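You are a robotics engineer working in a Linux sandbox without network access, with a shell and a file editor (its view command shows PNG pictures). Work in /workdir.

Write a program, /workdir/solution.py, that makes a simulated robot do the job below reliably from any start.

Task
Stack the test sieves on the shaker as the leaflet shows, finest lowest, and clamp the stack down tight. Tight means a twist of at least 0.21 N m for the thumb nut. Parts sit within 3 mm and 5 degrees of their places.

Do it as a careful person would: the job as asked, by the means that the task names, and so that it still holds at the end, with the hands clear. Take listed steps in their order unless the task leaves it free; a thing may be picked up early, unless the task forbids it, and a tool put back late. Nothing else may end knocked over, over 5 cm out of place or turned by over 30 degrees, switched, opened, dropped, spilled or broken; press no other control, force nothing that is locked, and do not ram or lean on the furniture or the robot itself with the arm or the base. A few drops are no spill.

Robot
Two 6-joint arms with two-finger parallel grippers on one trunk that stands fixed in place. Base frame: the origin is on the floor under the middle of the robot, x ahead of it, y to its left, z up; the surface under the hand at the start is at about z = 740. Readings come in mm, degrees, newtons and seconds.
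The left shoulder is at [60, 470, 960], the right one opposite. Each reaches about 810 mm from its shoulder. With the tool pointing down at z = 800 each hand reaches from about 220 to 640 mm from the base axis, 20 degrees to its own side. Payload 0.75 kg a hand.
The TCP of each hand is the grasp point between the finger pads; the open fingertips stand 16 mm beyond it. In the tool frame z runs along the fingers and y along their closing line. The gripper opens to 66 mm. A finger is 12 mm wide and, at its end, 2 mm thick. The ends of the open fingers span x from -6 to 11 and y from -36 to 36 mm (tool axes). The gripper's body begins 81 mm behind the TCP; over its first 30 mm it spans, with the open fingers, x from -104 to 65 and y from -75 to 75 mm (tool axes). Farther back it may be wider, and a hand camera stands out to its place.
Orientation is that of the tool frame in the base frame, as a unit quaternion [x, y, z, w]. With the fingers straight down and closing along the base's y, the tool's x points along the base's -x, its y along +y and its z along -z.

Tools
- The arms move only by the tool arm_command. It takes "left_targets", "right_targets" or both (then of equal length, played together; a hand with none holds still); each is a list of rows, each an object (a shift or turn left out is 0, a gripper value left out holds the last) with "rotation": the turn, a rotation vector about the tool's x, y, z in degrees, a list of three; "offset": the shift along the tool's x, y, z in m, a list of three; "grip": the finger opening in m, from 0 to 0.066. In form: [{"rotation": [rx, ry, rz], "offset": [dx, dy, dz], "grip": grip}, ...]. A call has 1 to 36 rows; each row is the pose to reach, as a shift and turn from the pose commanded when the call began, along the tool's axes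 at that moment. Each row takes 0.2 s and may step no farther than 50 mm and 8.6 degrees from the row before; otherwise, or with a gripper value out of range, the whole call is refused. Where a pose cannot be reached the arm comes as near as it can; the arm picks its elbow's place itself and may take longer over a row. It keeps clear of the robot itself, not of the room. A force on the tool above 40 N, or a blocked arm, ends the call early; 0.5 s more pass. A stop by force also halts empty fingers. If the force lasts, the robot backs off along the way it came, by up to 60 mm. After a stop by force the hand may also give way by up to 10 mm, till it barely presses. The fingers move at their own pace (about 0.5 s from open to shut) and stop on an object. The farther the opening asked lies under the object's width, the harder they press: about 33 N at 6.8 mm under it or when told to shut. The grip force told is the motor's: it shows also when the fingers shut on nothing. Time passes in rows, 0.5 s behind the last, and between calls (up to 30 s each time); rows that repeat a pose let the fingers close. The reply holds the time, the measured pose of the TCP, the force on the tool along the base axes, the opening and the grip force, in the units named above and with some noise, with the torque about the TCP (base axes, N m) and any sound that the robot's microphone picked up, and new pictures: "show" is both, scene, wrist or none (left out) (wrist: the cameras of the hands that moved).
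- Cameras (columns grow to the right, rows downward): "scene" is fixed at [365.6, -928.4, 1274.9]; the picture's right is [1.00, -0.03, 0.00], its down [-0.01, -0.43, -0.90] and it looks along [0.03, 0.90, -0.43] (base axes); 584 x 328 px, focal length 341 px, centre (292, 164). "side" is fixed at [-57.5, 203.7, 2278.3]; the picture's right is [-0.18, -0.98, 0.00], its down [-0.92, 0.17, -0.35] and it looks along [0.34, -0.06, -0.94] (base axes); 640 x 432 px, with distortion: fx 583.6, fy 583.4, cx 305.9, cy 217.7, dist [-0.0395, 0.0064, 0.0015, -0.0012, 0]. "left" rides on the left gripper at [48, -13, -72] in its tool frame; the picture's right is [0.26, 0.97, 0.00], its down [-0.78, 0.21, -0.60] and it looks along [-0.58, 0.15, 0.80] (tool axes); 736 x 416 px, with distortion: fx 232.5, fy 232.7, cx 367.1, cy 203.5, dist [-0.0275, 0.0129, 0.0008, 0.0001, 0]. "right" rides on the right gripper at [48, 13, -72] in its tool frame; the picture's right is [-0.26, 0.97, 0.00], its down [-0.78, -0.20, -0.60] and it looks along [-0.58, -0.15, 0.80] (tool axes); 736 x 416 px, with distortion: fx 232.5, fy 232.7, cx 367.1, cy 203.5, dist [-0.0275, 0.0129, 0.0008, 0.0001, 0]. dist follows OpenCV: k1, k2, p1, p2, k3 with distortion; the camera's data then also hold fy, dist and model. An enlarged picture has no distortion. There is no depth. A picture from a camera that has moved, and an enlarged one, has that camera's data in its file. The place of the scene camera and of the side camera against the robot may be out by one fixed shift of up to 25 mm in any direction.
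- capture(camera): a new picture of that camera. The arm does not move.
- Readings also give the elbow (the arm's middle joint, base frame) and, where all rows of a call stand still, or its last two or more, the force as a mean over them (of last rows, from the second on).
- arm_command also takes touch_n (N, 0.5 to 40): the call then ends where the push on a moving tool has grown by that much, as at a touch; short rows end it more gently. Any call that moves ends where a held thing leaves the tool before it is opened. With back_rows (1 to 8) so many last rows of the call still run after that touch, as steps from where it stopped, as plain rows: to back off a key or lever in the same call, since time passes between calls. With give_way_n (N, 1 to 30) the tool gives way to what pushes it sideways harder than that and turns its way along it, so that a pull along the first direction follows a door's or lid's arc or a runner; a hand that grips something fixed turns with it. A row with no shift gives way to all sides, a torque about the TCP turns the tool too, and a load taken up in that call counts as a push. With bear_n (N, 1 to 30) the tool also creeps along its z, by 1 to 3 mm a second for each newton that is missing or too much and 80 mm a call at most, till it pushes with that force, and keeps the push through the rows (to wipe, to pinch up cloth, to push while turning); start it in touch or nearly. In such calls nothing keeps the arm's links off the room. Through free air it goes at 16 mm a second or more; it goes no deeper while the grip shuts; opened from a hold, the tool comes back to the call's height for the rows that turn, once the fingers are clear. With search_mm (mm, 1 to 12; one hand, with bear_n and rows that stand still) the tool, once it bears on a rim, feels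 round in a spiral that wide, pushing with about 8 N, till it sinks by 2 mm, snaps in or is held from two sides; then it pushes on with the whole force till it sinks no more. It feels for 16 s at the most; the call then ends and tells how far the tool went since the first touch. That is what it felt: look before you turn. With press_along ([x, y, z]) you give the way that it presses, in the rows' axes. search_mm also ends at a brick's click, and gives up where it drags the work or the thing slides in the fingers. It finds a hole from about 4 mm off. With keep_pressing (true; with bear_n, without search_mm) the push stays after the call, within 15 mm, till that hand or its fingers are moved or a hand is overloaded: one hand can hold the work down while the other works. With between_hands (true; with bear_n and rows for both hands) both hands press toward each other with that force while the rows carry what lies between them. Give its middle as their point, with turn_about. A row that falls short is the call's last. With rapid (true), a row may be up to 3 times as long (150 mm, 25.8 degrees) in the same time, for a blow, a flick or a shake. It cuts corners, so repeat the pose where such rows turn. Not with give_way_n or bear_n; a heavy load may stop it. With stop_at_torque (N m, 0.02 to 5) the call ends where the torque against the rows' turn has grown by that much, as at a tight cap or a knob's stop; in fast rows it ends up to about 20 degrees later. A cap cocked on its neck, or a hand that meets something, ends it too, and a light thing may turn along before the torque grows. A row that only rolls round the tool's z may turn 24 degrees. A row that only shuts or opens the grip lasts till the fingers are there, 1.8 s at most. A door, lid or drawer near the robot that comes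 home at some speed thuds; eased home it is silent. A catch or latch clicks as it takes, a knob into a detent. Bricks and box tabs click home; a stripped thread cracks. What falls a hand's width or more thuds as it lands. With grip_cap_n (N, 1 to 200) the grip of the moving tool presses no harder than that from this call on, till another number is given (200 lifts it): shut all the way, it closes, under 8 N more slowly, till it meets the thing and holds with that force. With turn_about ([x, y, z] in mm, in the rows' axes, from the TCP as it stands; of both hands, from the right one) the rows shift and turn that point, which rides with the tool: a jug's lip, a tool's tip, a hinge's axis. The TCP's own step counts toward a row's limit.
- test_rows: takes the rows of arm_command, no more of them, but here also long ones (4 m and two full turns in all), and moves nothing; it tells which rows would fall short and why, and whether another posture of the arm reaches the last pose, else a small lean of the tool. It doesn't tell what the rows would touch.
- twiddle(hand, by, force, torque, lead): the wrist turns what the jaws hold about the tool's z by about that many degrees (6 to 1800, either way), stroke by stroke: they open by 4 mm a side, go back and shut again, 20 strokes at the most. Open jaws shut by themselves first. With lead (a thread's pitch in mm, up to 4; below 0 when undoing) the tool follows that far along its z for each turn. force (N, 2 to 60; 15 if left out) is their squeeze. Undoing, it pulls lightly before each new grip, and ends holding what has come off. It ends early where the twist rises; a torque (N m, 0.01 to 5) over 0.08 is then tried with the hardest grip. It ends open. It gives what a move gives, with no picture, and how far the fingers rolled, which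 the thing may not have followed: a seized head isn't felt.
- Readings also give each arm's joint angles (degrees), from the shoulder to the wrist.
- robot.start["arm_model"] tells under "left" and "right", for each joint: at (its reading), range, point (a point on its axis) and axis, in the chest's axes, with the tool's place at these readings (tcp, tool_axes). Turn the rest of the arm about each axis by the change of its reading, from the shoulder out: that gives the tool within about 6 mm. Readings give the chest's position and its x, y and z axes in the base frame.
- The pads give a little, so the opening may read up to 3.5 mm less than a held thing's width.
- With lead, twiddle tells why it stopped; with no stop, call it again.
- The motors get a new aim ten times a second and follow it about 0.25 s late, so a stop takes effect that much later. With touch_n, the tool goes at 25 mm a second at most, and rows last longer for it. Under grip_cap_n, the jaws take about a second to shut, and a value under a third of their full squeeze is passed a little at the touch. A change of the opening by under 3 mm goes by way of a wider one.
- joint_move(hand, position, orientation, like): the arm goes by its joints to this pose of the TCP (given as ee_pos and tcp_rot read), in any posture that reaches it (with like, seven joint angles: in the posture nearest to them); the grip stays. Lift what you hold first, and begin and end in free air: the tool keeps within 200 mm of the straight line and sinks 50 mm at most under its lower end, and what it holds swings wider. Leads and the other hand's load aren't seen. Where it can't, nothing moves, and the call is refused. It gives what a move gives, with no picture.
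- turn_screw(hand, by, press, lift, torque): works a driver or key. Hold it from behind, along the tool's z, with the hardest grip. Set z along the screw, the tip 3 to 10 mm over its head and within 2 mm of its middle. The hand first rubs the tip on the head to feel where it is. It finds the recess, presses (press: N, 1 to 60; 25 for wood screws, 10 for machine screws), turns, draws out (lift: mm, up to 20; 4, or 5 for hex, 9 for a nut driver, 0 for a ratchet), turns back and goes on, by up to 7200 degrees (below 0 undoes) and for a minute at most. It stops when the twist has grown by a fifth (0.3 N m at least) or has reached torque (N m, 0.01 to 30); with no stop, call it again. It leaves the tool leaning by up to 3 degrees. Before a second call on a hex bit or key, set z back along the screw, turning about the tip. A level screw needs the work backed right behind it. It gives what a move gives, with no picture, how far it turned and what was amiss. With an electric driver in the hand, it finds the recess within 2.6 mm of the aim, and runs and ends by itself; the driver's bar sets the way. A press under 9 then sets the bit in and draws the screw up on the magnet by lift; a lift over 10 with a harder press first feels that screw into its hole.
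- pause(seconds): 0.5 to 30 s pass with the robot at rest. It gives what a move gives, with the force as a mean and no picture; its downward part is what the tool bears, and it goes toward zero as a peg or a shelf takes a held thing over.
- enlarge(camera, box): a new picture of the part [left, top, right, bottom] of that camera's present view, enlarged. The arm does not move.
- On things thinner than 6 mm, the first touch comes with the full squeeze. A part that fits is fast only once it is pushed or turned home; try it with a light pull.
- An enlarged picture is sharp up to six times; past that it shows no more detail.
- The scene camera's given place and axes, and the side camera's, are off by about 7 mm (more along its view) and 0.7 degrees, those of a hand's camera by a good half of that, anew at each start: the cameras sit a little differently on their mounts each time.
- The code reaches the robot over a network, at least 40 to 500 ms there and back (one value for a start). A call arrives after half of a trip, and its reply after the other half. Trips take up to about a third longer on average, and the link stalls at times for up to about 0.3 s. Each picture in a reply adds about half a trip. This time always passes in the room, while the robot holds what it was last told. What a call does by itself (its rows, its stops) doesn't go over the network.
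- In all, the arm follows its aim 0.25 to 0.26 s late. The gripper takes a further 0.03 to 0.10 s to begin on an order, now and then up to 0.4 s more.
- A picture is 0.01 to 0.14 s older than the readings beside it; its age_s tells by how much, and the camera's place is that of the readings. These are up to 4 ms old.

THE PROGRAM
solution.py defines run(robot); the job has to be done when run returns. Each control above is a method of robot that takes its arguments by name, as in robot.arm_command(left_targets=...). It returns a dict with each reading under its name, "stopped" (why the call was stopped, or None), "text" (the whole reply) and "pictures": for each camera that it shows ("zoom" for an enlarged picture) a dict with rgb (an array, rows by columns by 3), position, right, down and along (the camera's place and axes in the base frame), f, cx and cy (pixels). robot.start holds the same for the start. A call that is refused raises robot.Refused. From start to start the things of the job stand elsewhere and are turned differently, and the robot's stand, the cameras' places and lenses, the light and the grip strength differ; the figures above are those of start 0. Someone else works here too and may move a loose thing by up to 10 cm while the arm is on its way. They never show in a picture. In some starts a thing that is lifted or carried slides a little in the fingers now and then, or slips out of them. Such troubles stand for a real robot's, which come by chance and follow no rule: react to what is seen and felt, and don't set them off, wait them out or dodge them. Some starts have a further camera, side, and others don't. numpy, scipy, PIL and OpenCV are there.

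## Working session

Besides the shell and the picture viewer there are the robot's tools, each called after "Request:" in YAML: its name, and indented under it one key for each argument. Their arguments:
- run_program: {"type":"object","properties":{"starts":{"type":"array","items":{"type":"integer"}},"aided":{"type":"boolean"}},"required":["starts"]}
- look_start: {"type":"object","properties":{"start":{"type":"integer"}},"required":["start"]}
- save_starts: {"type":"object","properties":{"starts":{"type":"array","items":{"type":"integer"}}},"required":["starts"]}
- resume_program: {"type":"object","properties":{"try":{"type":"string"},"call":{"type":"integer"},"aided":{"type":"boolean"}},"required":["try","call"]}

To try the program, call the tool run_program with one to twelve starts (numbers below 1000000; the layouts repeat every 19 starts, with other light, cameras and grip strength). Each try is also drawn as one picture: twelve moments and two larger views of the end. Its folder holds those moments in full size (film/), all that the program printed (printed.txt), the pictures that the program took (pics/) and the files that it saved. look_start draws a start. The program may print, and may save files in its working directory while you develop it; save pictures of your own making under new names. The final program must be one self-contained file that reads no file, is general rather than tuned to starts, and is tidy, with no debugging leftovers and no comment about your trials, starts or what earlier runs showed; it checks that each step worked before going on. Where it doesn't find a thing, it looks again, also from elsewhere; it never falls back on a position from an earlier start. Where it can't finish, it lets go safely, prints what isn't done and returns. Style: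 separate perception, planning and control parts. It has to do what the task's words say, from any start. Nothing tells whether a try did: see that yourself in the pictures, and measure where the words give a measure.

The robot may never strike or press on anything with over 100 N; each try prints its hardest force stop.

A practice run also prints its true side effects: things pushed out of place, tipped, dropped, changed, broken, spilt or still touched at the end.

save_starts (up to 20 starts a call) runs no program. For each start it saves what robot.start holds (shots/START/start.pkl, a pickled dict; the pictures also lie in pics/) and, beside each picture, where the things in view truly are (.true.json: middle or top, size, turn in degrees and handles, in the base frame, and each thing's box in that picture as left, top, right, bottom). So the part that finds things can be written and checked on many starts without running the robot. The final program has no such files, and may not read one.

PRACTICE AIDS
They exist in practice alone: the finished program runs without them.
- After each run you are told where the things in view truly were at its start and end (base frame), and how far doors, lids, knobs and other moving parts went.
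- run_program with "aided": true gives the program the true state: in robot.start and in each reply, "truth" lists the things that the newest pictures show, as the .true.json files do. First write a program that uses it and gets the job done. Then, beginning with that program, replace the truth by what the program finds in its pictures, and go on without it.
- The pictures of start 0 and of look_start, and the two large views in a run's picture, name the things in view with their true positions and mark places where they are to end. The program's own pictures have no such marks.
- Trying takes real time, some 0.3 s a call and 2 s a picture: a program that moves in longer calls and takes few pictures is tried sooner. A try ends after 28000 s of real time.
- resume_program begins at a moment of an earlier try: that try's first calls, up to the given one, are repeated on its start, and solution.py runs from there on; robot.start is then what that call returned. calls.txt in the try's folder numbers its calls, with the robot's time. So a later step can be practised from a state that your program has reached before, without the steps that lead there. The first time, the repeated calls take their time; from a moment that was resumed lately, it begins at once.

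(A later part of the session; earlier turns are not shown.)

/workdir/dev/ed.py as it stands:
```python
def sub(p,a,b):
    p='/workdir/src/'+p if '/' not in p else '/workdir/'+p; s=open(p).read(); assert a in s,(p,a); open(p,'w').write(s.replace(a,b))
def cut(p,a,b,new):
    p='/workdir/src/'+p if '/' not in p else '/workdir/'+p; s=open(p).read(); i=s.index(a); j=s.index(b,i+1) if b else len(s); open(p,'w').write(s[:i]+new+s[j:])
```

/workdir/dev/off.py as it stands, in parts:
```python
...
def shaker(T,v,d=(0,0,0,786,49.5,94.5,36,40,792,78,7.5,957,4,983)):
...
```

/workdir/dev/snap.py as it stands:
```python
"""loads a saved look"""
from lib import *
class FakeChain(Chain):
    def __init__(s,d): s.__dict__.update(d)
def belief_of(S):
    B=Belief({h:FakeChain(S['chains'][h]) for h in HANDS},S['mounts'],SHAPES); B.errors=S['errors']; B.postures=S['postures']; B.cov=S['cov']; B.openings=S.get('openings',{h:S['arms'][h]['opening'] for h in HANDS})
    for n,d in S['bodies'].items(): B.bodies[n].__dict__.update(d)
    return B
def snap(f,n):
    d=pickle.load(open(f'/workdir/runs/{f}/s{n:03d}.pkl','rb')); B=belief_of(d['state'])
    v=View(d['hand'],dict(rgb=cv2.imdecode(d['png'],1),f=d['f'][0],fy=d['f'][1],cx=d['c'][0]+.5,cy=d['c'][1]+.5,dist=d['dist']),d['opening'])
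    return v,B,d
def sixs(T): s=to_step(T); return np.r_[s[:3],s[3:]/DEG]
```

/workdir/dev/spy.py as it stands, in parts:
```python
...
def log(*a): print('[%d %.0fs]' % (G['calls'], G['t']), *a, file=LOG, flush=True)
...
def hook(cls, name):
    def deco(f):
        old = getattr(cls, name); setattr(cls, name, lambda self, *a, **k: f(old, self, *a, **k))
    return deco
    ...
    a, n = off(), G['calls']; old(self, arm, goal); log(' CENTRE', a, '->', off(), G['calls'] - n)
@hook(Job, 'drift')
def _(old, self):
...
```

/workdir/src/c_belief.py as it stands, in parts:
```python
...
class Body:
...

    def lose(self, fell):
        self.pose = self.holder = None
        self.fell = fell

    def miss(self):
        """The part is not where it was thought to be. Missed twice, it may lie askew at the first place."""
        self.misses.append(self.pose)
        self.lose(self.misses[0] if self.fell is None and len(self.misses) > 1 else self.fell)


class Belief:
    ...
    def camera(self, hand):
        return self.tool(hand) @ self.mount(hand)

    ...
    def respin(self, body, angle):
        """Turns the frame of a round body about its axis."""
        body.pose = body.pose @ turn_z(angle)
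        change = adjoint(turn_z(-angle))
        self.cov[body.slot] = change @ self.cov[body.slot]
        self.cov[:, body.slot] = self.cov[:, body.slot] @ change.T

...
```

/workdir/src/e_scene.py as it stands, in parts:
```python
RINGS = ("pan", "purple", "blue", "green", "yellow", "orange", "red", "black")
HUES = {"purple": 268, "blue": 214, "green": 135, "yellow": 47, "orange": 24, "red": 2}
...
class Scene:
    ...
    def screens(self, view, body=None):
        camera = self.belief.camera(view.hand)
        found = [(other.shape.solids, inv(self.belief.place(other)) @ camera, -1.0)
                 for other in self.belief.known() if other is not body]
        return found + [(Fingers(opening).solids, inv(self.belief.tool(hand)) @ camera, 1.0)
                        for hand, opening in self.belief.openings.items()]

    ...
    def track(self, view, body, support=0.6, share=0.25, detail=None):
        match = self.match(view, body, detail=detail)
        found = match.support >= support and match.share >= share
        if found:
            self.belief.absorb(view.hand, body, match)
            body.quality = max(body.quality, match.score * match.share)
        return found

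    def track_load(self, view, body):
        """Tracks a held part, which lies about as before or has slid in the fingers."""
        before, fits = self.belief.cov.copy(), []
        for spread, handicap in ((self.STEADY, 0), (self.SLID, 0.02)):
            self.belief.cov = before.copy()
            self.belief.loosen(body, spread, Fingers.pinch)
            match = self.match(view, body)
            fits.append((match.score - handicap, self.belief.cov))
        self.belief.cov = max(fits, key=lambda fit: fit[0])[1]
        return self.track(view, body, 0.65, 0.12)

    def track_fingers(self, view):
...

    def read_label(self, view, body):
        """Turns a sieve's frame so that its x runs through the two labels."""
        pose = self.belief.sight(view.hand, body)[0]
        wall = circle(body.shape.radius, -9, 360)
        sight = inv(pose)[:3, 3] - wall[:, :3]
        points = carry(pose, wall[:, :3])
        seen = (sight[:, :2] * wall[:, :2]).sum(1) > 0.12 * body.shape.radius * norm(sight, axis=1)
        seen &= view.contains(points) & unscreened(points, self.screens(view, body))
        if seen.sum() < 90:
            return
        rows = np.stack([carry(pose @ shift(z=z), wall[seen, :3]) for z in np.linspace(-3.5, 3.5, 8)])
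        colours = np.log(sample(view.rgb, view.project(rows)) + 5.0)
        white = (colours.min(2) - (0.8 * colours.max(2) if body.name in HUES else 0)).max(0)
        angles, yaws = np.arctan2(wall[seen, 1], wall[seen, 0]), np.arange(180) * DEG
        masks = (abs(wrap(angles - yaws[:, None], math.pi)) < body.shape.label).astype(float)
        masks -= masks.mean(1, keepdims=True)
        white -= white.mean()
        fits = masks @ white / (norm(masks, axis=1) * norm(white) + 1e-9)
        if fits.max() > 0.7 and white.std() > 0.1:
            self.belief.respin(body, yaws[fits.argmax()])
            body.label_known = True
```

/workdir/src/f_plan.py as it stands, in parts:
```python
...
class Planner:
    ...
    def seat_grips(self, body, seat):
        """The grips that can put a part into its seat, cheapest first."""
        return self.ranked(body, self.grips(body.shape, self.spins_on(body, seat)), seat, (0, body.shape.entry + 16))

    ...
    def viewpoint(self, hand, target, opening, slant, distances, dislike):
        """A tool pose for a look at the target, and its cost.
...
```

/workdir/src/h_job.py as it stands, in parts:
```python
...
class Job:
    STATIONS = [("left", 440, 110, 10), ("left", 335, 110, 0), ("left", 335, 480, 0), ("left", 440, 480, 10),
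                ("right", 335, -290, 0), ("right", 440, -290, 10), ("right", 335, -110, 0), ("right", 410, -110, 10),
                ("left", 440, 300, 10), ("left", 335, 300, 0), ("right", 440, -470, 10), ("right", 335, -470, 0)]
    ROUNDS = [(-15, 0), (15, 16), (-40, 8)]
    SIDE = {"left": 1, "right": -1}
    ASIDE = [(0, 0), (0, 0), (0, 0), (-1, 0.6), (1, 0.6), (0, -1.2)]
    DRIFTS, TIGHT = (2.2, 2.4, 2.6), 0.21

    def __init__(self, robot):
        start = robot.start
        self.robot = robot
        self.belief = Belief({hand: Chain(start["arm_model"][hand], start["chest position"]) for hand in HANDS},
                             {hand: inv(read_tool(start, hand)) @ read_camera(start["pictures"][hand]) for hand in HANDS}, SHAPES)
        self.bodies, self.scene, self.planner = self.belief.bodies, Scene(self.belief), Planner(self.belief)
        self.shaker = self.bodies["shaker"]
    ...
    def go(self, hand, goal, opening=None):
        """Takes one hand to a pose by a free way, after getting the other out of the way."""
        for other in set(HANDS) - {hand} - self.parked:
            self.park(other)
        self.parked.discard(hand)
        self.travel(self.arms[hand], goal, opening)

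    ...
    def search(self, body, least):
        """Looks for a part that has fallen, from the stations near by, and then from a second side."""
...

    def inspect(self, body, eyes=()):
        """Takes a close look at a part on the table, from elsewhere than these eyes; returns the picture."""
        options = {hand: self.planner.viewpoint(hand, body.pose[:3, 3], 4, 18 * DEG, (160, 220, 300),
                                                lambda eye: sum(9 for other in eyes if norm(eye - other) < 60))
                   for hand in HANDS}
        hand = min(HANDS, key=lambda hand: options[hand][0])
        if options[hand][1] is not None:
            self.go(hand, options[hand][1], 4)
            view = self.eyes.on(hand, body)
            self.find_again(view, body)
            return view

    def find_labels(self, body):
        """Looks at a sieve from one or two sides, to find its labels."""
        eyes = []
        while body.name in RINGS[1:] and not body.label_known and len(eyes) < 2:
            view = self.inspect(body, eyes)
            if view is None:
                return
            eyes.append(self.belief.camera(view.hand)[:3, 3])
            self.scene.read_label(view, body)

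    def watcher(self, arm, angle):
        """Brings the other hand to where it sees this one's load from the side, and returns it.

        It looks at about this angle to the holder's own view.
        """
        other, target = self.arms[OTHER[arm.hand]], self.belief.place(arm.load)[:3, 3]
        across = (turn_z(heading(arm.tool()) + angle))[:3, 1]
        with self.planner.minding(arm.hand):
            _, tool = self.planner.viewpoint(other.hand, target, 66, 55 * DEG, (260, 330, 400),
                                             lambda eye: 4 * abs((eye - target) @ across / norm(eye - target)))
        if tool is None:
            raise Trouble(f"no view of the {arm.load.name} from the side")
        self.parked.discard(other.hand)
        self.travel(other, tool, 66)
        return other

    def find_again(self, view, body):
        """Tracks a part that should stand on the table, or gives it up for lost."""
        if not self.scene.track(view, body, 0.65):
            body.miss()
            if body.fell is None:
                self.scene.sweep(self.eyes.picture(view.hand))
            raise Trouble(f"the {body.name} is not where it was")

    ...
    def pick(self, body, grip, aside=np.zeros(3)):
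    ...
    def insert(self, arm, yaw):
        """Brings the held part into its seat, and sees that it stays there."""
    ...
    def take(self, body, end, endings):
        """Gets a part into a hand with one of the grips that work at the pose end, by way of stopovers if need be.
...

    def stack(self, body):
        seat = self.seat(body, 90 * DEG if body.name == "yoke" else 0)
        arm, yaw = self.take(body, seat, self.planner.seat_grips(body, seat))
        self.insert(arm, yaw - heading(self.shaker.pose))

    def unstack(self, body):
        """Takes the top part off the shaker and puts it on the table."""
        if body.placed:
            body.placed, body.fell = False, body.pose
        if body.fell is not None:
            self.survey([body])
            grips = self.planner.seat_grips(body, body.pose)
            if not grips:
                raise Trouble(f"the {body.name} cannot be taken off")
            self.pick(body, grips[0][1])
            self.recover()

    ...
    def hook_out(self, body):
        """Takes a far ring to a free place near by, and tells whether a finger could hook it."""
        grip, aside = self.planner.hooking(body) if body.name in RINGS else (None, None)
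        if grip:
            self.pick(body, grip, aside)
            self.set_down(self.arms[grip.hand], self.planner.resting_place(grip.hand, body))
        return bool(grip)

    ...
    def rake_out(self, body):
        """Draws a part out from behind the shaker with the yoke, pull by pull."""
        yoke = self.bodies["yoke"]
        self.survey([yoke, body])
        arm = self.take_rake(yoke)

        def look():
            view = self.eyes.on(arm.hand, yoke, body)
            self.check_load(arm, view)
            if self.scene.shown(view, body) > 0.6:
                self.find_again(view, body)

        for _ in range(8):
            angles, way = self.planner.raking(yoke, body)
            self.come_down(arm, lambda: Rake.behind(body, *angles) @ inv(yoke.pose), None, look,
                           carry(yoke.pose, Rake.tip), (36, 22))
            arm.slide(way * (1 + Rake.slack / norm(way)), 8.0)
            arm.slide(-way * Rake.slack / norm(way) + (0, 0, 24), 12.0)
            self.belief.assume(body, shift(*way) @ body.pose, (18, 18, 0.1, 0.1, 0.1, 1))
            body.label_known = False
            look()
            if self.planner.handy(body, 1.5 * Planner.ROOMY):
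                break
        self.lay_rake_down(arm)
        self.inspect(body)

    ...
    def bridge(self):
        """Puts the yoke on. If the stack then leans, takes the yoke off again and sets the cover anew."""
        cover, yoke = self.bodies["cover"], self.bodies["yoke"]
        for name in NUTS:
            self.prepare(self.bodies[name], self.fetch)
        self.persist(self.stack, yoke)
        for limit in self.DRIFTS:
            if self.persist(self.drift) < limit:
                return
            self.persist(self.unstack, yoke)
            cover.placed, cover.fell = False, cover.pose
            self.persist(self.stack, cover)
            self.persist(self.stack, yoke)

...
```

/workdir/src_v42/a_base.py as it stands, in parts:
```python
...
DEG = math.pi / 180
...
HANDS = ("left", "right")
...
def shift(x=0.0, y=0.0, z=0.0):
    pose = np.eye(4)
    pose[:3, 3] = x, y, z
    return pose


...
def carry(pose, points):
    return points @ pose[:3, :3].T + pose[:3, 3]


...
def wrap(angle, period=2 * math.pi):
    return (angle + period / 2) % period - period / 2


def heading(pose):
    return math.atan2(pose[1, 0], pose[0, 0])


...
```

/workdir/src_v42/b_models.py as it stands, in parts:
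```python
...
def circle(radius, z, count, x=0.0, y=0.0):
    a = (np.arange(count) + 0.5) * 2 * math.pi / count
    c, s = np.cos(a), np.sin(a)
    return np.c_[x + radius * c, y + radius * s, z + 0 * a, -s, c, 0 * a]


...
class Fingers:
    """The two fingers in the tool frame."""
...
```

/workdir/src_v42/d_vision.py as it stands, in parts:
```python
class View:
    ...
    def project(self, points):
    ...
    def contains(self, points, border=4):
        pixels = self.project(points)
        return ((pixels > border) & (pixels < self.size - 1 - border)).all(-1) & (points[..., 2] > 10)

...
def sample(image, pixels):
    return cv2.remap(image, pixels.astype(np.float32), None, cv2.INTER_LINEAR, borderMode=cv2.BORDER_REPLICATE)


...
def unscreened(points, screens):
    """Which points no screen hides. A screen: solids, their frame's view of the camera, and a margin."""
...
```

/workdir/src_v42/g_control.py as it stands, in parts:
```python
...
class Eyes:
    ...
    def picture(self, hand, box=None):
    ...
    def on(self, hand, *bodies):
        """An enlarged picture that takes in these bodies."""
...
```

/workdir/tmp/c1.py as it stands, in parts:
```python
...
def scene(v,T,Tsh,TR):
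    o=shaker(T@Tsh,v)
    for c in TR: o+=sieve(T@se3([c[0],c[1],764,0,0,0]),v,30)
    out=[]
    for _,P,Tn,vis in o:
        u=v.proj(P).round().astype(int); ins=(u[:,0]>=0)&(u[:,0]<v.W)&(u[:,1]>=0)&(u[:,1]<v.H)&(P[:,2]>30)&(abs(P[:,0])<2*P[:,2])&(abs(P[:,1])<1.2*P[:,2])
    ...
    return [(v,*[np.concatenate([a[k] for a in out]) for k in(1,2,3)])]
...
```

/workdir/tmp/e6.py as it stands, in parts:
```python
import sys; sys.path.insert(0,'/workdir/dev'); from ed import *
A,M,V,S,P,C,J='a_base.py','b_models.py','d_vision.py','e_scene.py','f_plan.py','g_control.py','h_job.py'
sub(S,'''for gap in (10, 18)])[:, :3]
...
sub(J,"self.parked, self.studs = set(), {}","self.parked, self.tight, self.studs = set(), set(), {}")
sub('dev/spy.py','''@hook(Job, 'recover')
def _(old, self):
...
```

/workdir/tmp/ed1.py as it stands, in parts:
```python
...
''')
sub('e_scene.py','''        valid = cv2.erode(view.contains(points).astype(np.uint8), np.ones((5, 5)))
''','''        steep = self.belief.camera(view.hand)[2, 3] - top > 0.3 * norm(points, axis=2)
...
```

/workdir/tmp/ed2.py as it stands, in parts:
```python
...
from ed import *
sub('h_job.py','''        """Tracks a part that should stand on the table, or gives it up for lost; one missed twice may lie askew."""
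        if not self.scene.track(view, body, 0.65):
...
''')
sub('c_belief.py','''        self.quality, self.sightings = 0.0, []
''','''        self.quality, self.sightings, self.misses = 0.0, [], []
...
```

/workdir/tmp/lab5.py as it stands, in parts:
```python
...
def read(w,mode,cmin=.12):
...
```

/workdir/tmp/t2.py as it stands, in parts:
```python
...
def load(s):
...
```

```bash
cd /workdir && cat > tmp/lab6.py <<'EOF'
import sys; sys.path.insert(0,'/workdir/dev')
from snap import *
import re
END={'043_start104':[-84,141,90,-93,86,90,96],'043_start111':[-88,-147,-84,90,95,90,84],'043_start108':[-92,-88,90,88,-85,-91,-82],'043_start100':[92,91,-93,-91,-86,69,-81],
'043_start102':[-180,-85,-87,88,93,90,92],'043_start36':[102,-93,-96,-94,-92,-92,-87],'044_start36':[116,-91,-95,90,89,-91,-101],'044_start0':[-93,92,88,86,89,89,-95],
'044_start1':[-86,89,-101,90,90,-90,82],'044_start2':[-114,90,-89,106,-91,88,104],'044_start6':[176,-90,-88,-88,89,-86,87],'044_start11':[-88,90,-93,-96,87,-95,93],
'044_start12':[93,-90,-93,92,-90,90,95],'044_start14':[-90,90,-87,97,93,-88,93]}
rows=[]
for f,E in END.items():
    s=int(f.split('start')[1]); T=json.load(open('/workdir/tmp/truth%d.json'%(s%19))); L=open('/workdir/runs/%s/log.txt'%f).read()
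    St=[pickle.load(open(p,'rb'))['state'] for p in sorted(glob.glob('/workdir/runs/%s/s[0-9]*.pkl'%f))]
    for i,nm in enumerate(RINGS):
        if not i or re.search('DROP '+nm+'|FALLEN '+nm+'|HOOK '+nm+'|the '+nm+' is not',L): continue
        bs=[S['bodies'][nm] for S in St]; picks=[k for k in range(1,len(bs)) if bs[k]['holder'] and not bs[k-1]['holder']]
        if not picks or not bs[picks[0]]['label_known']: continue
        b=bs[picks[0]-1]; e0=wrap(heading(b['pose'])/DEG-T[i]['yaw']+90,180)
        if abs(e0)>8: continue
        info=[]
        for k in picks:
            B=belief_of(St[k]); h=bs[k]['holder']; up=B.tool(h)[2,:3]; last=max(j for j in range(k,len(bs)) if all(bs[q]['holder'] for q in range(k,j+1)))
            def ang(p):
                tool=B.tool(h); d=(tool@p)[:3,3]-(tool@Fingers.pinch)[:3,3]; return math.atan2(d[1],d[0])
            info.append((math.acos(-up[2])/DEG,wrap(ang(bs[last]['pose'])-ang(bs[k]['pose']))/DEG,wrap(heading(B.tool(h)@bs[last]['pose'])-heading(B.tool(h)@bs[k]['pose']))/DEG))
        Bend=belief_of(pickle.load(open('/workdir/runs/%s/mark_end.pkl'%f,'rb'))); bel=wrap(heading(inv(Bend.bodies['shaker'].pose)@Bend.bodies[nm].pose)/DEG,180)
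        err=wrap(E[i-1]-90,180)
        rows.append((err+e0-bel,sum(x[1]-x[2] for x in info)))
        print(f,nm.ljust(7),'end %5.1f believed %5.1f read %5.1f => handling %5.1f'%(err,bel,e0,err+e0-bel),' '.join('[lean %2.0f swing %5.1f yaw %4.1f]'%x for x in info))
R=np.array(rows); print(R.std(0),np.corrcoef(R.T)[0,1],np.polyfit(R[:,1],R[:,0],1),(R[:,0]-R[:,1]).std())
EOF
python tmp/lab6.py
```

```text
043_start104 purple  end   6.0 believed  -0.0 read  -6.1 => handling  -0.0 [lean 42 swing  -2.3 yaw -0.3]
043_start104 green   end   0.0 believed   0.0 read   0.1 => handling   0.1 [lean 42 swing  -0.4 yaw  0.7]
043_start104 yellow  end  -3.0 believed   0.0 read  -1.1 => handling  -4.1 [lean  1 swing  -4.4 yaw -0.5]
043_start104 orange  end  -4.0 believed   0.0 read   0.8 => handling  -3.2 [lean  1 swing   1.1 yaw  0.1] [lean  7 swing  -5.7 yaw -0.7]
043_start104 red     end   0.0 believed  -0.0 read  -0.8 => handling  -0.8 [lean  0 swing   0.6 yaw  0.1]
043_start104 black   end   6.0 believed   0.0 read   0.8 => handling   6.8 [lean 21 swing   1.8 yaw  0.2] [lean  0 swing   2.3 yaw  0.2]
043_start111 purple  end   2.0 believed  -0.0 read  -0.5 => handling   1.5 [lean 27 swing  -0.7 yaw  0.1]
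043_start111 green   end   6.0 believed  -0.0 read  -0.3 => handling   5.7 [lean 45 swing   7.8 yaw  1.3]
043_start111 yellow  end   0.0 believed   0.0 read   0.2 => handling   0.1 [lean  9 swing  -0.8 yaw -0.1]
043_start111 orange  end   5.0 believed  -0.0 read  -3.3 => handling   1.7 [lean 35 swing   0.7 yaw  0.1]
043_start111 red     end   0.0 believed  -0.0 read   1.1 => handling   1.1 [lean 10 swing   1.3 yaw  0.2]
043_start111 black   end  -6.0 believed   0.0 read   0.1 => handling  -5.9 [lean 42 swing  -7.1 yaw -1.6]
043_start108 purple  end  -2.0 believed   0.0 read  -0.5 => handling  -2.5 [lean 35 swing  -3.2 yaw -0.5]
043_start108 blue    end   2.0 believed   0.0 read  -0.6 => handling   1.4 [lean 28 swing   1.4 yaw  0.2]
043_start108 green   end   0.0 believed   0.0 read   0.5 => handling   0.5 [lean 35 swing  -1.4 yaw -0.0]
043_start108 yellow  end  -2.0 believed  -0.0 read   0.5 => handling  -1.5 [lean 21 swing  -0.1 yaw  0.0]
043_start108 orange  end   5.0 believed  -0.0 read   0.4 => handling   5.4 [lean  0 swing   3.6 yaw  0.4] [lean 21 swing   3.3 yaw  0.4]
043_start108 red     end  -1.0 believed  -0.0 read   0.4 => handling  -0.6 [lean 21 swing   0.5 yaw  0.1]
043_start108 black   end   8.0 believed  -0.0 read  -1.0 => handling   7.0 [lean 45 swing   5.9 yaw  1.5] [lean 28 swing   2.2 yaw  0.2]
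043_start100 purple  end   2.0 believed  -0.0 read  -0.3 => handling   1.7 [lean 10 swing   0.6 yaw  0.1]
043_start100 blue    end   1.0 believed  -0.0 read  -1.7 => handling  -0.7 [lean  0 swing  -1.6 yaw -0.2]
043_start100 green   end  -3.0 believed   0.1 read  -0.0 => handling  -3.1 [lean  0 swing  -0.8 yaw -0.1] [lean 10 swing   0.1 yaw -0.0]
043_start100 yellow  end  -1.0 believed   0.0 read   0.6 => handling  -0.5 [lean  0 swing  -1.1 yaw -0.1]
043_start100 orange  end   4.0 believed   0.0 read  -0.4 => handling   3.6 [lean  1 swing   3.4 yaw  0.4] [lean  0 swing   2.1 yaw  0.2]
043_start100 black   end   9.0 believed   0.1 read   1.1 => handling  10.1 [lean 42 swing   7.9 yaw  1.5] [lean  0 swing   1.8 yaw  0.2]
043_start102 blue    end   5.0 believed   0.0 read  -3.9 => handling   1.1 [lean  0 swing  -0.7 yaw -0.1]
043_start102 yellow  end  -2.0 believed   0.0 read   0.1 => handling  -1.9 [lean  0 swing  -4.6 yaw -0.5]
043_start102 orange  end   3.0 believed   0.1 read  -0.5 => handling   2.4 [lean 42 swing  -2.0 yaw -0.2]
043_start102 red     end   0.0 believed  -0.0 read   1.0 => handling   1.0 [lean  0 swing   1.9 yaw  0.2]
043_start36 blue    end  -3.0 believed   0.0 read   0.5 => handling  -2.5 [lean  9 swing  -1.2 yaw -0.1]
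043_start36 green   end  -6.0 believed   0.0 read   1.5 => handling  -4.5 [lean  7 swing  -0.4 yaw -0.0] [lean 10 swing  -1.4 yaw -0.2]
043_start36 yellow  end  -4.0 believed   0.0 read   0.5 => handling  -3.6 [lean 14 swing  -3.3 yaw -0.4]
043_start36 orange  end  -2.0 believed   0.0 read  -0.2 => handling  -2.2 [lean  1 swing   0.8 yaw  0.1] [lean 14 swing  -0.1 yaw  0.0]
043_start36 red     end  -2.0 believed  -0.0 read  -0.4 => handling  -2.4 [lean 14 swing  -0.1 yaw  0.0]
044_start36 blue    end  -1.0 believed  -0.0 read   0.6 => handling  -0.4 [lean 10 swing  -0.7 yaw -0.1]
044_start36 green   end  -5.0 believed  -0.0 read   2.6 => handling  -2.4 [lean  7 swing  -1.7 yaw -0.2] [lean 10 swing  -0.1 yaw -0.0]
044_start36 red     end  -1.0 believed  -0.0 read  -0.4 => handling  -1.4 [lean 14 swing   0.2 yaw  0.0]
044_start0 purple  end  -3.0 believed   0.0 read   0.6 => handling  -2.4 [lean 42 swing  -2.3 yaw -0.1]
044_start0 blue    end   2.0 believed   0.0 read  -1.2 => handling   0.8 [lean 10 swing   0.1 yaw -0.0]
044_start0 green   end  -2.0 believed  -0.1 read   1.2 => handling  -0.7 [lean 42 swing  -0.8 yaw -0.1]
044_start0 yellow  end  -4.0 believed  -0.0 read  -0.3 => handling  -4.3 [lean  7 swing  -5.5 yaw -0.6]
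044_start0 orange  end  -1.0 believed   0.0 read   0.0 => handling  -1.0 [lean 42 swing  -2.6 yaw -0.1]
044_start1 purple  end   4.0 believed  -0.1 read  -0.7 => handling   3.4 [lean 28 swing   2.6 yaw  0.4]
044_start1 blue    end  -1.0 believed   0.0 read  -1.1 => handling  -2.1 [lean  0 swing   1.2 yaw  0.1]
044_start1 green   end -11.0 believed   0.0 read   1.0 => handling -10.0 [lean 45 swing -11.1 yaw -2.1]
044_start1 yellow  end   0.0 believed   0.0 read  -0.5 => handling  -0.5 [lean  7 swing  -0.1 yaw -0.0]
044_start1 red     end   0.0 believed  -0.0 read   0.9 => handling   0.9 [lean 10 swing  -0.4 yaw -0.0]
044_start2 orange  end  -1.0 believed   0.0 read  -1.0 => handling  -2.0 [lean 21 swing  -1.1 yaw -0.1]
044_start2 red     end  -2.0 believed  -0.0 read  -0.1 => handling  -2.1 [lean  1 swing  -2.2 yaw -0.3]
044_start6 blue    end   0.0 believed  -0.0 read   1.4 => handling   1.4 [lean 10 swing   1.4 yaw  0.2]
044_start6 green   end   2.0 believed   0.0 read   0.4 => handling   2.3 [lean 28 swing   1.5 yaw  0.2]
044_start6 yellow  end   2.0 believed  -0.0 read  -0.5 => handling   1.5 [lean  7 swing   0.8 yaw  0.1]
044_start6 black   end  -3.0 believed   0.0 read   0.3 => handling  -2.8 [lean 35 swing  -4.5 yaw -1.4]
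044_start11 purple  end   2.0 believed  -0.1 read  -3.3 => handling  -1.2 [lean 10 swing   1.3 yaw  0.2]
044_start11 blue    end   0.0 believed   0.0 read  -1.3 => handling  -1.3 [lean 10 swing   1.8 yaw  0.2]
044_start11 yellow  end  -6.0 believed  -0.1 read  -0.8 => handling  -6.8 [lean 10 swing   0.9 yaw  0.1]
044_start11 black   end   3.0 believed  -0.0 read  -1.3 => handling   1.7 [lean 28 swing   2.4 yaw  0.4]
044_start12 purple  end   3.0 believed  -0.3 read  -0.4 => handling   3.0 [lean 28 swing   4.3 yaw  0.5]
044_start12 blue    end   0.0 believed   0.0 read  -0.4 => handling  -0.4 [lean  0 swing  -1.0 yaw -0.1]
044_start12 green   end  -3.0 believed  -0.1 read   0.4 => handling  -2.5 [lean 35 swing  -4.1 yaw -0.6]
044_start12 black   end   5.0 believed  -0.0 read  -0.4 => handling   4.6 [lean  1 swing   0.8 yaw  0.1] [lean 14 swing   5.3 yaw  0.6]
044_start14 blue    end   0.0 believed   0.0 read  -1.1 => handling  -1.2 [lean  0 swing  -0.6 yaw -0.1]
044_start14 green   end   3.0 believed   0.2 read  -0.9 => handling   1.9 [lean 28 swing   0.4 yaw  0.0] [lean 10 swing  -0.2 yaw -0.0]
044_start14 yellow  end   7.0 believed   0.0 read  -2.5 => handling   4.5 [lean  0 swing   3.3 yaw  0.4]
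[3.34 2.95] 0.8483219703113414 [ 0.96 -0.08] 1.774501530313317
```

```bash
cd /workdir && cat > tmp/ed3.py <<'EOF'
import sys; sys.path.insert(0,'/workdir/dev')
from ed import *
sub('a_base.py','''def heading(pose):
    return math.atan2(pose[1, 0], pose[0, 0])
''','''def bearing(vector):
    return math.atan2(vector[1], vector[0])


def heading(pose):
    return bearing(pose[:, 0])
''')
cut('e_scene.py','    def read_label(self, view, body):',None,'''    def read_label(self, view, body):
        """Turns a sieve's frame so that its x runs through the two labels: whiter than the wall above and below them."""
        pose = self.belief.sight(view.hand, body)[0]
        wall = circle(body.shape.radius, -9, 360)[:, :3]
        sight, points = inv(pose)[:3, 3] - wall, carry(pose, wall)
        seen = (sight[:, :2] * wall[:, :2]).sum(1) > 0.25 * body.shape.radius * norm(sight, axis=1)
        wall = wall[seen & view.contains(points) & unscreened(points, self.screens(view, body))]
        if len(wall) < 50:
            return
        rows = np.stack([carry(pose @ shift(z=z), wall) for z in np.arange(-7.5, 8)])
        colours = np.log(sample(view.rgb, view.project(rows)) + 5.0)
        white = colours.min(2) - (0.8 * colours.max(2) if body.name in HUES else 0)
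        white = white[4:-4].max(0) - np.maximum(white[:2].mean(0), white[-2:].mean(0))
        yaws = np.arange(0, 180, 0.5) * DEG
        masks = np.clip((body.shape.label - abs(wrap(np.arctan2(wall[:, 1], wall[:, 0]) - yaws[:, None], math.pi))) / DEG + 0.5, 0, 1)
        offsets = masks - masks.mean(1, keepdims=True)
        fits = offsets @ white / (norm(offsets, axis=1) * norm(white - white.mean()) + 1e-9)
        best = fits.argmax()
        if fits[best] > 0.8 and masks[best].sum() > 15 and offsets[best] @ white > 0.15 * offsets[best] @ offsets[best]:
            self.belief.respin(body, yaws[best])
            body.label_known = True

''')
sub('e_scene.py','''        """Tracks a held part, which lies about as before or has slid in the fingers."""
        before, fits = self.belief.cov.copy(), []
''','''        """Tracks a held part, which lies about as before or has slid in the fingers. A ring swings about the pinch."""
        def pinched():
            return bearing((inv(body.pose) @ Fingers.pinch)[:, 3])

        before, fits, spot = self.belief.cov.copy(), [], pinched()
''')
sub('e_scene.py','''        return self.track(view, body, 0.65, 0.12)
''','''        found = self.track(view, body, 0.65, 0.12)
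        if body.name in RINGS:
            self.belief.respin(body, pinched() - spot)
        return found
''')
sub('c_belief.py','''    def lose(self, fell):
        self.pose = self.holder = None
        self.fell = fell
''','''    def unseat(self):
        """The part is to be taken up from its place again."""
        if self.placed:
            self.placed, self.fell = False, self.pose

    def lose(self, fell):
        self.pose = self.holder = None
        self.fell = fell
''')
sub('c_belief.py','''        self.misses.append(self.pose)
''','''        self.unseat()
        self.misses.append(self.pose)
''')
cut('h_job.py','    def inspect(self, body, eyes=()):','    def watcher(','''    def inspect(self, body, eyes=()):
        """Takes a close look at a part, from another side than these eyes; returns the picture."""
        middle = body.pose[:3, 3]

        def dislike(eye):
            return sum(9 for other in eyes if abs(wrap(bearing(eye - middle) - bearing(other - middle))) < 28 * DEG)

        options = {hand: self.planner.viewpoint(hand, middle, 4, 18 * DEG, (160, 220, 300), dislike) for hand in HANDS}
        hand = min(HANDS, key=lambda hand: options[hand][0] + (hand in self.parked))
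        if options[hand][1] is not None:
            self.go(hand, options[hand][1], 4)
            view = self.eyes.on(hand, body)
            if body.placed:
                self.scene.track(view, self.shaker, 0.7, 0.04)
            self.find_again(view, body)
            return view

    def find_labels(self, body):
        """Looks at a sieve from up to three sides, to find its labels."""
        eyes = []
        while body.name in RINGS[1:] and not body.label_known and len(eyes) < 3 and (view := self.inspect(body, eyes)):
            eyes.append(self.belief.camera(view.hand)[:3, 3])
            self.scene.read_label(view, body)

    def misturn(self, body):
        """Looks how far a stacked sieve's labels are turned from the shaker's front and back."""
        body.label_known = False
        self.find_labels(body)
        return abs(wrap(heading(body.pose) - heading(self.shaker.pose), math.pi)) * body.label_known

''')
sub('h_job.py','''    def stack(self, body):
        seat = self.seat(body, 90 * DEG if body.name == "yoke" else 0)
        arm, yaw = self.take(body, seat, self.planner.seat_grips(body, seat))
        self.insert(arm, yaw - heading(self.shaker.pose))
''','''    def stack(self, body):
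        """Puts a part in its place, and a sieve once more if its labels do not face as in the leaflet."""
        for limit in self.MISTURNS:
            body.unseat()
            seat = self.seat(body, 90 * DEG if body.name == "yoke" else 0)
            arm, yaw = self.take(body, seat, self.planner.seat_grips(body, seat))
            self.insert(arm, yaw - heading(self.shaker.pose))
            if self.misturn(body) < limit * DEG:
                return
''')
sub('h_job.py','''        if body.placed:
            body.placed, body.fell = False, body.pose
        if body.fell''','''        body.unseat()
        if body.fell''')
sub('h_job.py','''            cover.placed, cover.fell = False, cover.pose
''','')
sub('h_job.py','DRIFTS, TIGHT = (2.2, 2.4, 2.6), 0.21','MISTURNS, DRIFTS, TIGHT = (3.3, 3.6, 4.0, 4.5), (2.2, 2.4, 2.6), 0.21')
sub('h_job.py','''            self.pick(body, grip, aside)
''','''            body.label_known = False
            self.pick(body, grip, aside)
''')
sub('dev/spy.py','''@hook(Job, 'drift')''','''@hook(Job, 'misturn')
def _(old, self, body):
    n = G['n']; r = old(self, body)
    if body.name in RINGS[1:]: log(' MISTURN', body.name, body.label_known, '%.1f' % (wrap(heading(body.pose) - heading(self.shaker.pose), math.pi) / DEG), 'looks', G['n'] - n)
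    return r
@hook(Job, 'drift')''')
EOF
python tmp/ed3.py && grep -n "atan2" src/*.py && python dev/build.py spy.py && sed -n 80,140p dev/mock.py
```

```text
src/a_base.py:83:    return math.atan2(vector[1], vector[0])
src/b_models.py:48:    a = math.atan2(eye[1] - y, eye[0]) + np.array([-1, 1]) * math.acos(radius / reach)
src/b_models.py:269:        waist = -math.atan2(y, x)
src/b_models.py:270:        shoulder = math.atan2(math.hypot(x, y), z) - math.atan2(self.fore * math.sin(elbow),
src/b_models.py:273:        return np.array([waist, shoulder, elbow, -math.atan2(r[1, 2], r[0, 2]),
src/b_models.py:274:                         math.acos(max(-1, min(1, r[2, 2]))), -math.atan2(r[2, 1], -r[2, 0])])
src/f_plan.py:354:        ahead, mount, best = math.atan2(y, x), self.belief.mount(hand), (math.inf, None)
2495 lines
def _(old,self,view,body):
    if W['rng'].random()<.8: body.pose=W['true'][body.name]; body.label_known=True
Scene.find_fallen=lambda *a:False
Job.gap_under=lambda self,arm,nut:0.
Job.tighten=lambda self,*a:.5
@hook(Planner,'move')
def _(old,self,body,*a):
    m=old(self,body,*a)
    if not m: return log('NOMOVE',body.name,body.pose[:2,3])
    g=m.grip; W['worst']=max(W['worst'],m.cost)
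    log('MOVE',body.name,body.pose[:2,3],g.hand,'twist %.0f lean %.0f spin %.0f turn %.0f cost %.1f'%(g.twist/DEG,g.lean/DEG,g.spin/DEG,wrap(m.turn)/DEG,m.cost),None if m.spot is None else m.spot[:2,3]); return m
for _n in ('move_away','hook_out','rake_out'):
    def _h(old,self,body,_n=_n):
        p=body.pose[:2,3]; r=old(self,body)
        if r is not False: log(_n.upper(),body.name,p,'->',None if body.pose is None else body.pose[:2,3])
        return r
    hook(Job,_n)(_h)
@hook(Job,'persist')
def _(old,self,step,*a,**k):
    def logged(*a):
        try: return step(*a)
        except Trouble as e:
            fr=[f.name for f in traceback.extract_tb(e.__traceback__) if f.name not in('<lambda>','_','_h','logged')]
            log('TROUBLE',e,'@','>'.join(fr)); raise
    return old(self,logged,*a,**k)
@hook(Job,'recover')
def _(old,self):
    try: old(self)
    except Trouble as e: log('TROUBLE in recover',e); raise
@hook(Planner,'carriage')
def _(old,self,load,plain,opening,floor):
    t=time.process_time(); path=old(self,load,plain,opening,floor); t=time.process_time()-t; hand=load.holder; out=[]
    for k,p in enumerate((plain,path)):
        P=np.array([(self.belief.tool(hand,q)@load.pose) for q in [self.belief.postures[hand]]+list(p)]); T=P[:,:3,3]-(0,0,load.shape.height)
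        d=norm(np.diff(T,axis=0),axis=1); loc=carry(inv(self.bodies['shaker'].pose),T)[1:]; r=min(load.shape.radius,40)
        over=(abs(loc[:,0])<72+r)&(abs(loc[:,1])<107+r)
        g=min(self.clearance(hand,q,opening,table=True) for q in p)
        out.append('len %3.0f over %3.0f fall %3.0f gap %2.0f tilt %2.0f'%(d.sum(),d[over].sum(),(d*over*(T[1:,2]-740)).sum()/(d[over].sum()+1e-9),g,max(map(tilt,P))/DEG))
        W.setdefault('haz',np.zeros((2,2)))[k]+=d.sum(),d[over].sum()
    log('   CARRY',load.name,*out,'PLAIN' if path is plain else '','%.1fs'%t); return path
def trial(seed,moves):
    s=seed%19; rng=np.random.default_rng(seed); OUT.clear()
    r=Robot(); r.start=pickle.load(open(f'/workdir/shots/{s}/start.pkl','rb'))
    T=json.load(open(f'/workdir/tmp/truth{s}.json')); sh=pickle.load(open('/workdir/tmp/shakers.pkl','rb'))[s]
    off=shift(*rng.normal(size=2)*4)
    true={'shaker':off@upright(round((sh[0]-40)/50)*50+40,round((sh[1]-40)/50)*50+40,785.5)}
    for n,t in zip(names,T): true[n]=off@upright(*t['centre'][:2],740+SHAPES[n].height,(t['yaw']+(90 if n in RINGS else 0))*DEG)
    W.clear(); W.update(true=true,rng=rng,calls=0,room=0,held=0,worst=0,victims=list(rng.choice(names,moves,replace=False)))
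    job=Job(r)
    for h in HANDS: job.belief.errors[h][:24]=rng.normal(size=24)*Belief.SPREAD[:24]*.8
    t=time.process_time(); res='ok'
    try: job.begin(); job.build(); job.bridge(); job.clamp(); [job.persist(job.park,h,tries=3) for h in HANDS]
    except Trouble as e: res='FAIL '+str(e)
    except Exception: res='CRASH '+traceback.format_exc()[-400:]
    odd=[l for l in OUT if l.startswith(('TROUBLE','  LIMIT')) and 'not where it was' not in l]
    print(seed,'L%d'%s,res,'odd',len(odd),'worst %.0f'%W['worst'],W['haz'].round().ravel(),'%.0fs'%(time.process_time()-t),sorted(set(odd))[:3] or '',flush=True)
    open(f'/workdir/tmp/mock/{seed}.txt','w').write('\n'.join(OUT)+'\n')
    return job
if __name__=='__main__':
    for seed in range(int(sys.argv[1]),int(sys.argv[2])): trial(seed,int(sys.argv[3]) if len(sys.argv)>3 else 3)
```

```bash
cd /workdir && (python dev/mock.py 3 5 3 & python dev/mock.py 36 38 3; wait)
```

```text
3 L3 ok odd 0 worst 6 [7783. 3316. 7735. 1724.] 85s 
36 L17 ok odd 0 worst 7 [8362. 3164. 9054. 1614.] 97s 
4 L4 ok odd 0 worst 5 [7218. 2888. 7492. 1352.] 74s 
37 L18 ok odd 1 worst 14 [6723. 3229. 7619. 1473.] 68s ['TROUBLE a pose is out of reach @ stack>insert>go>travel>route']
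```

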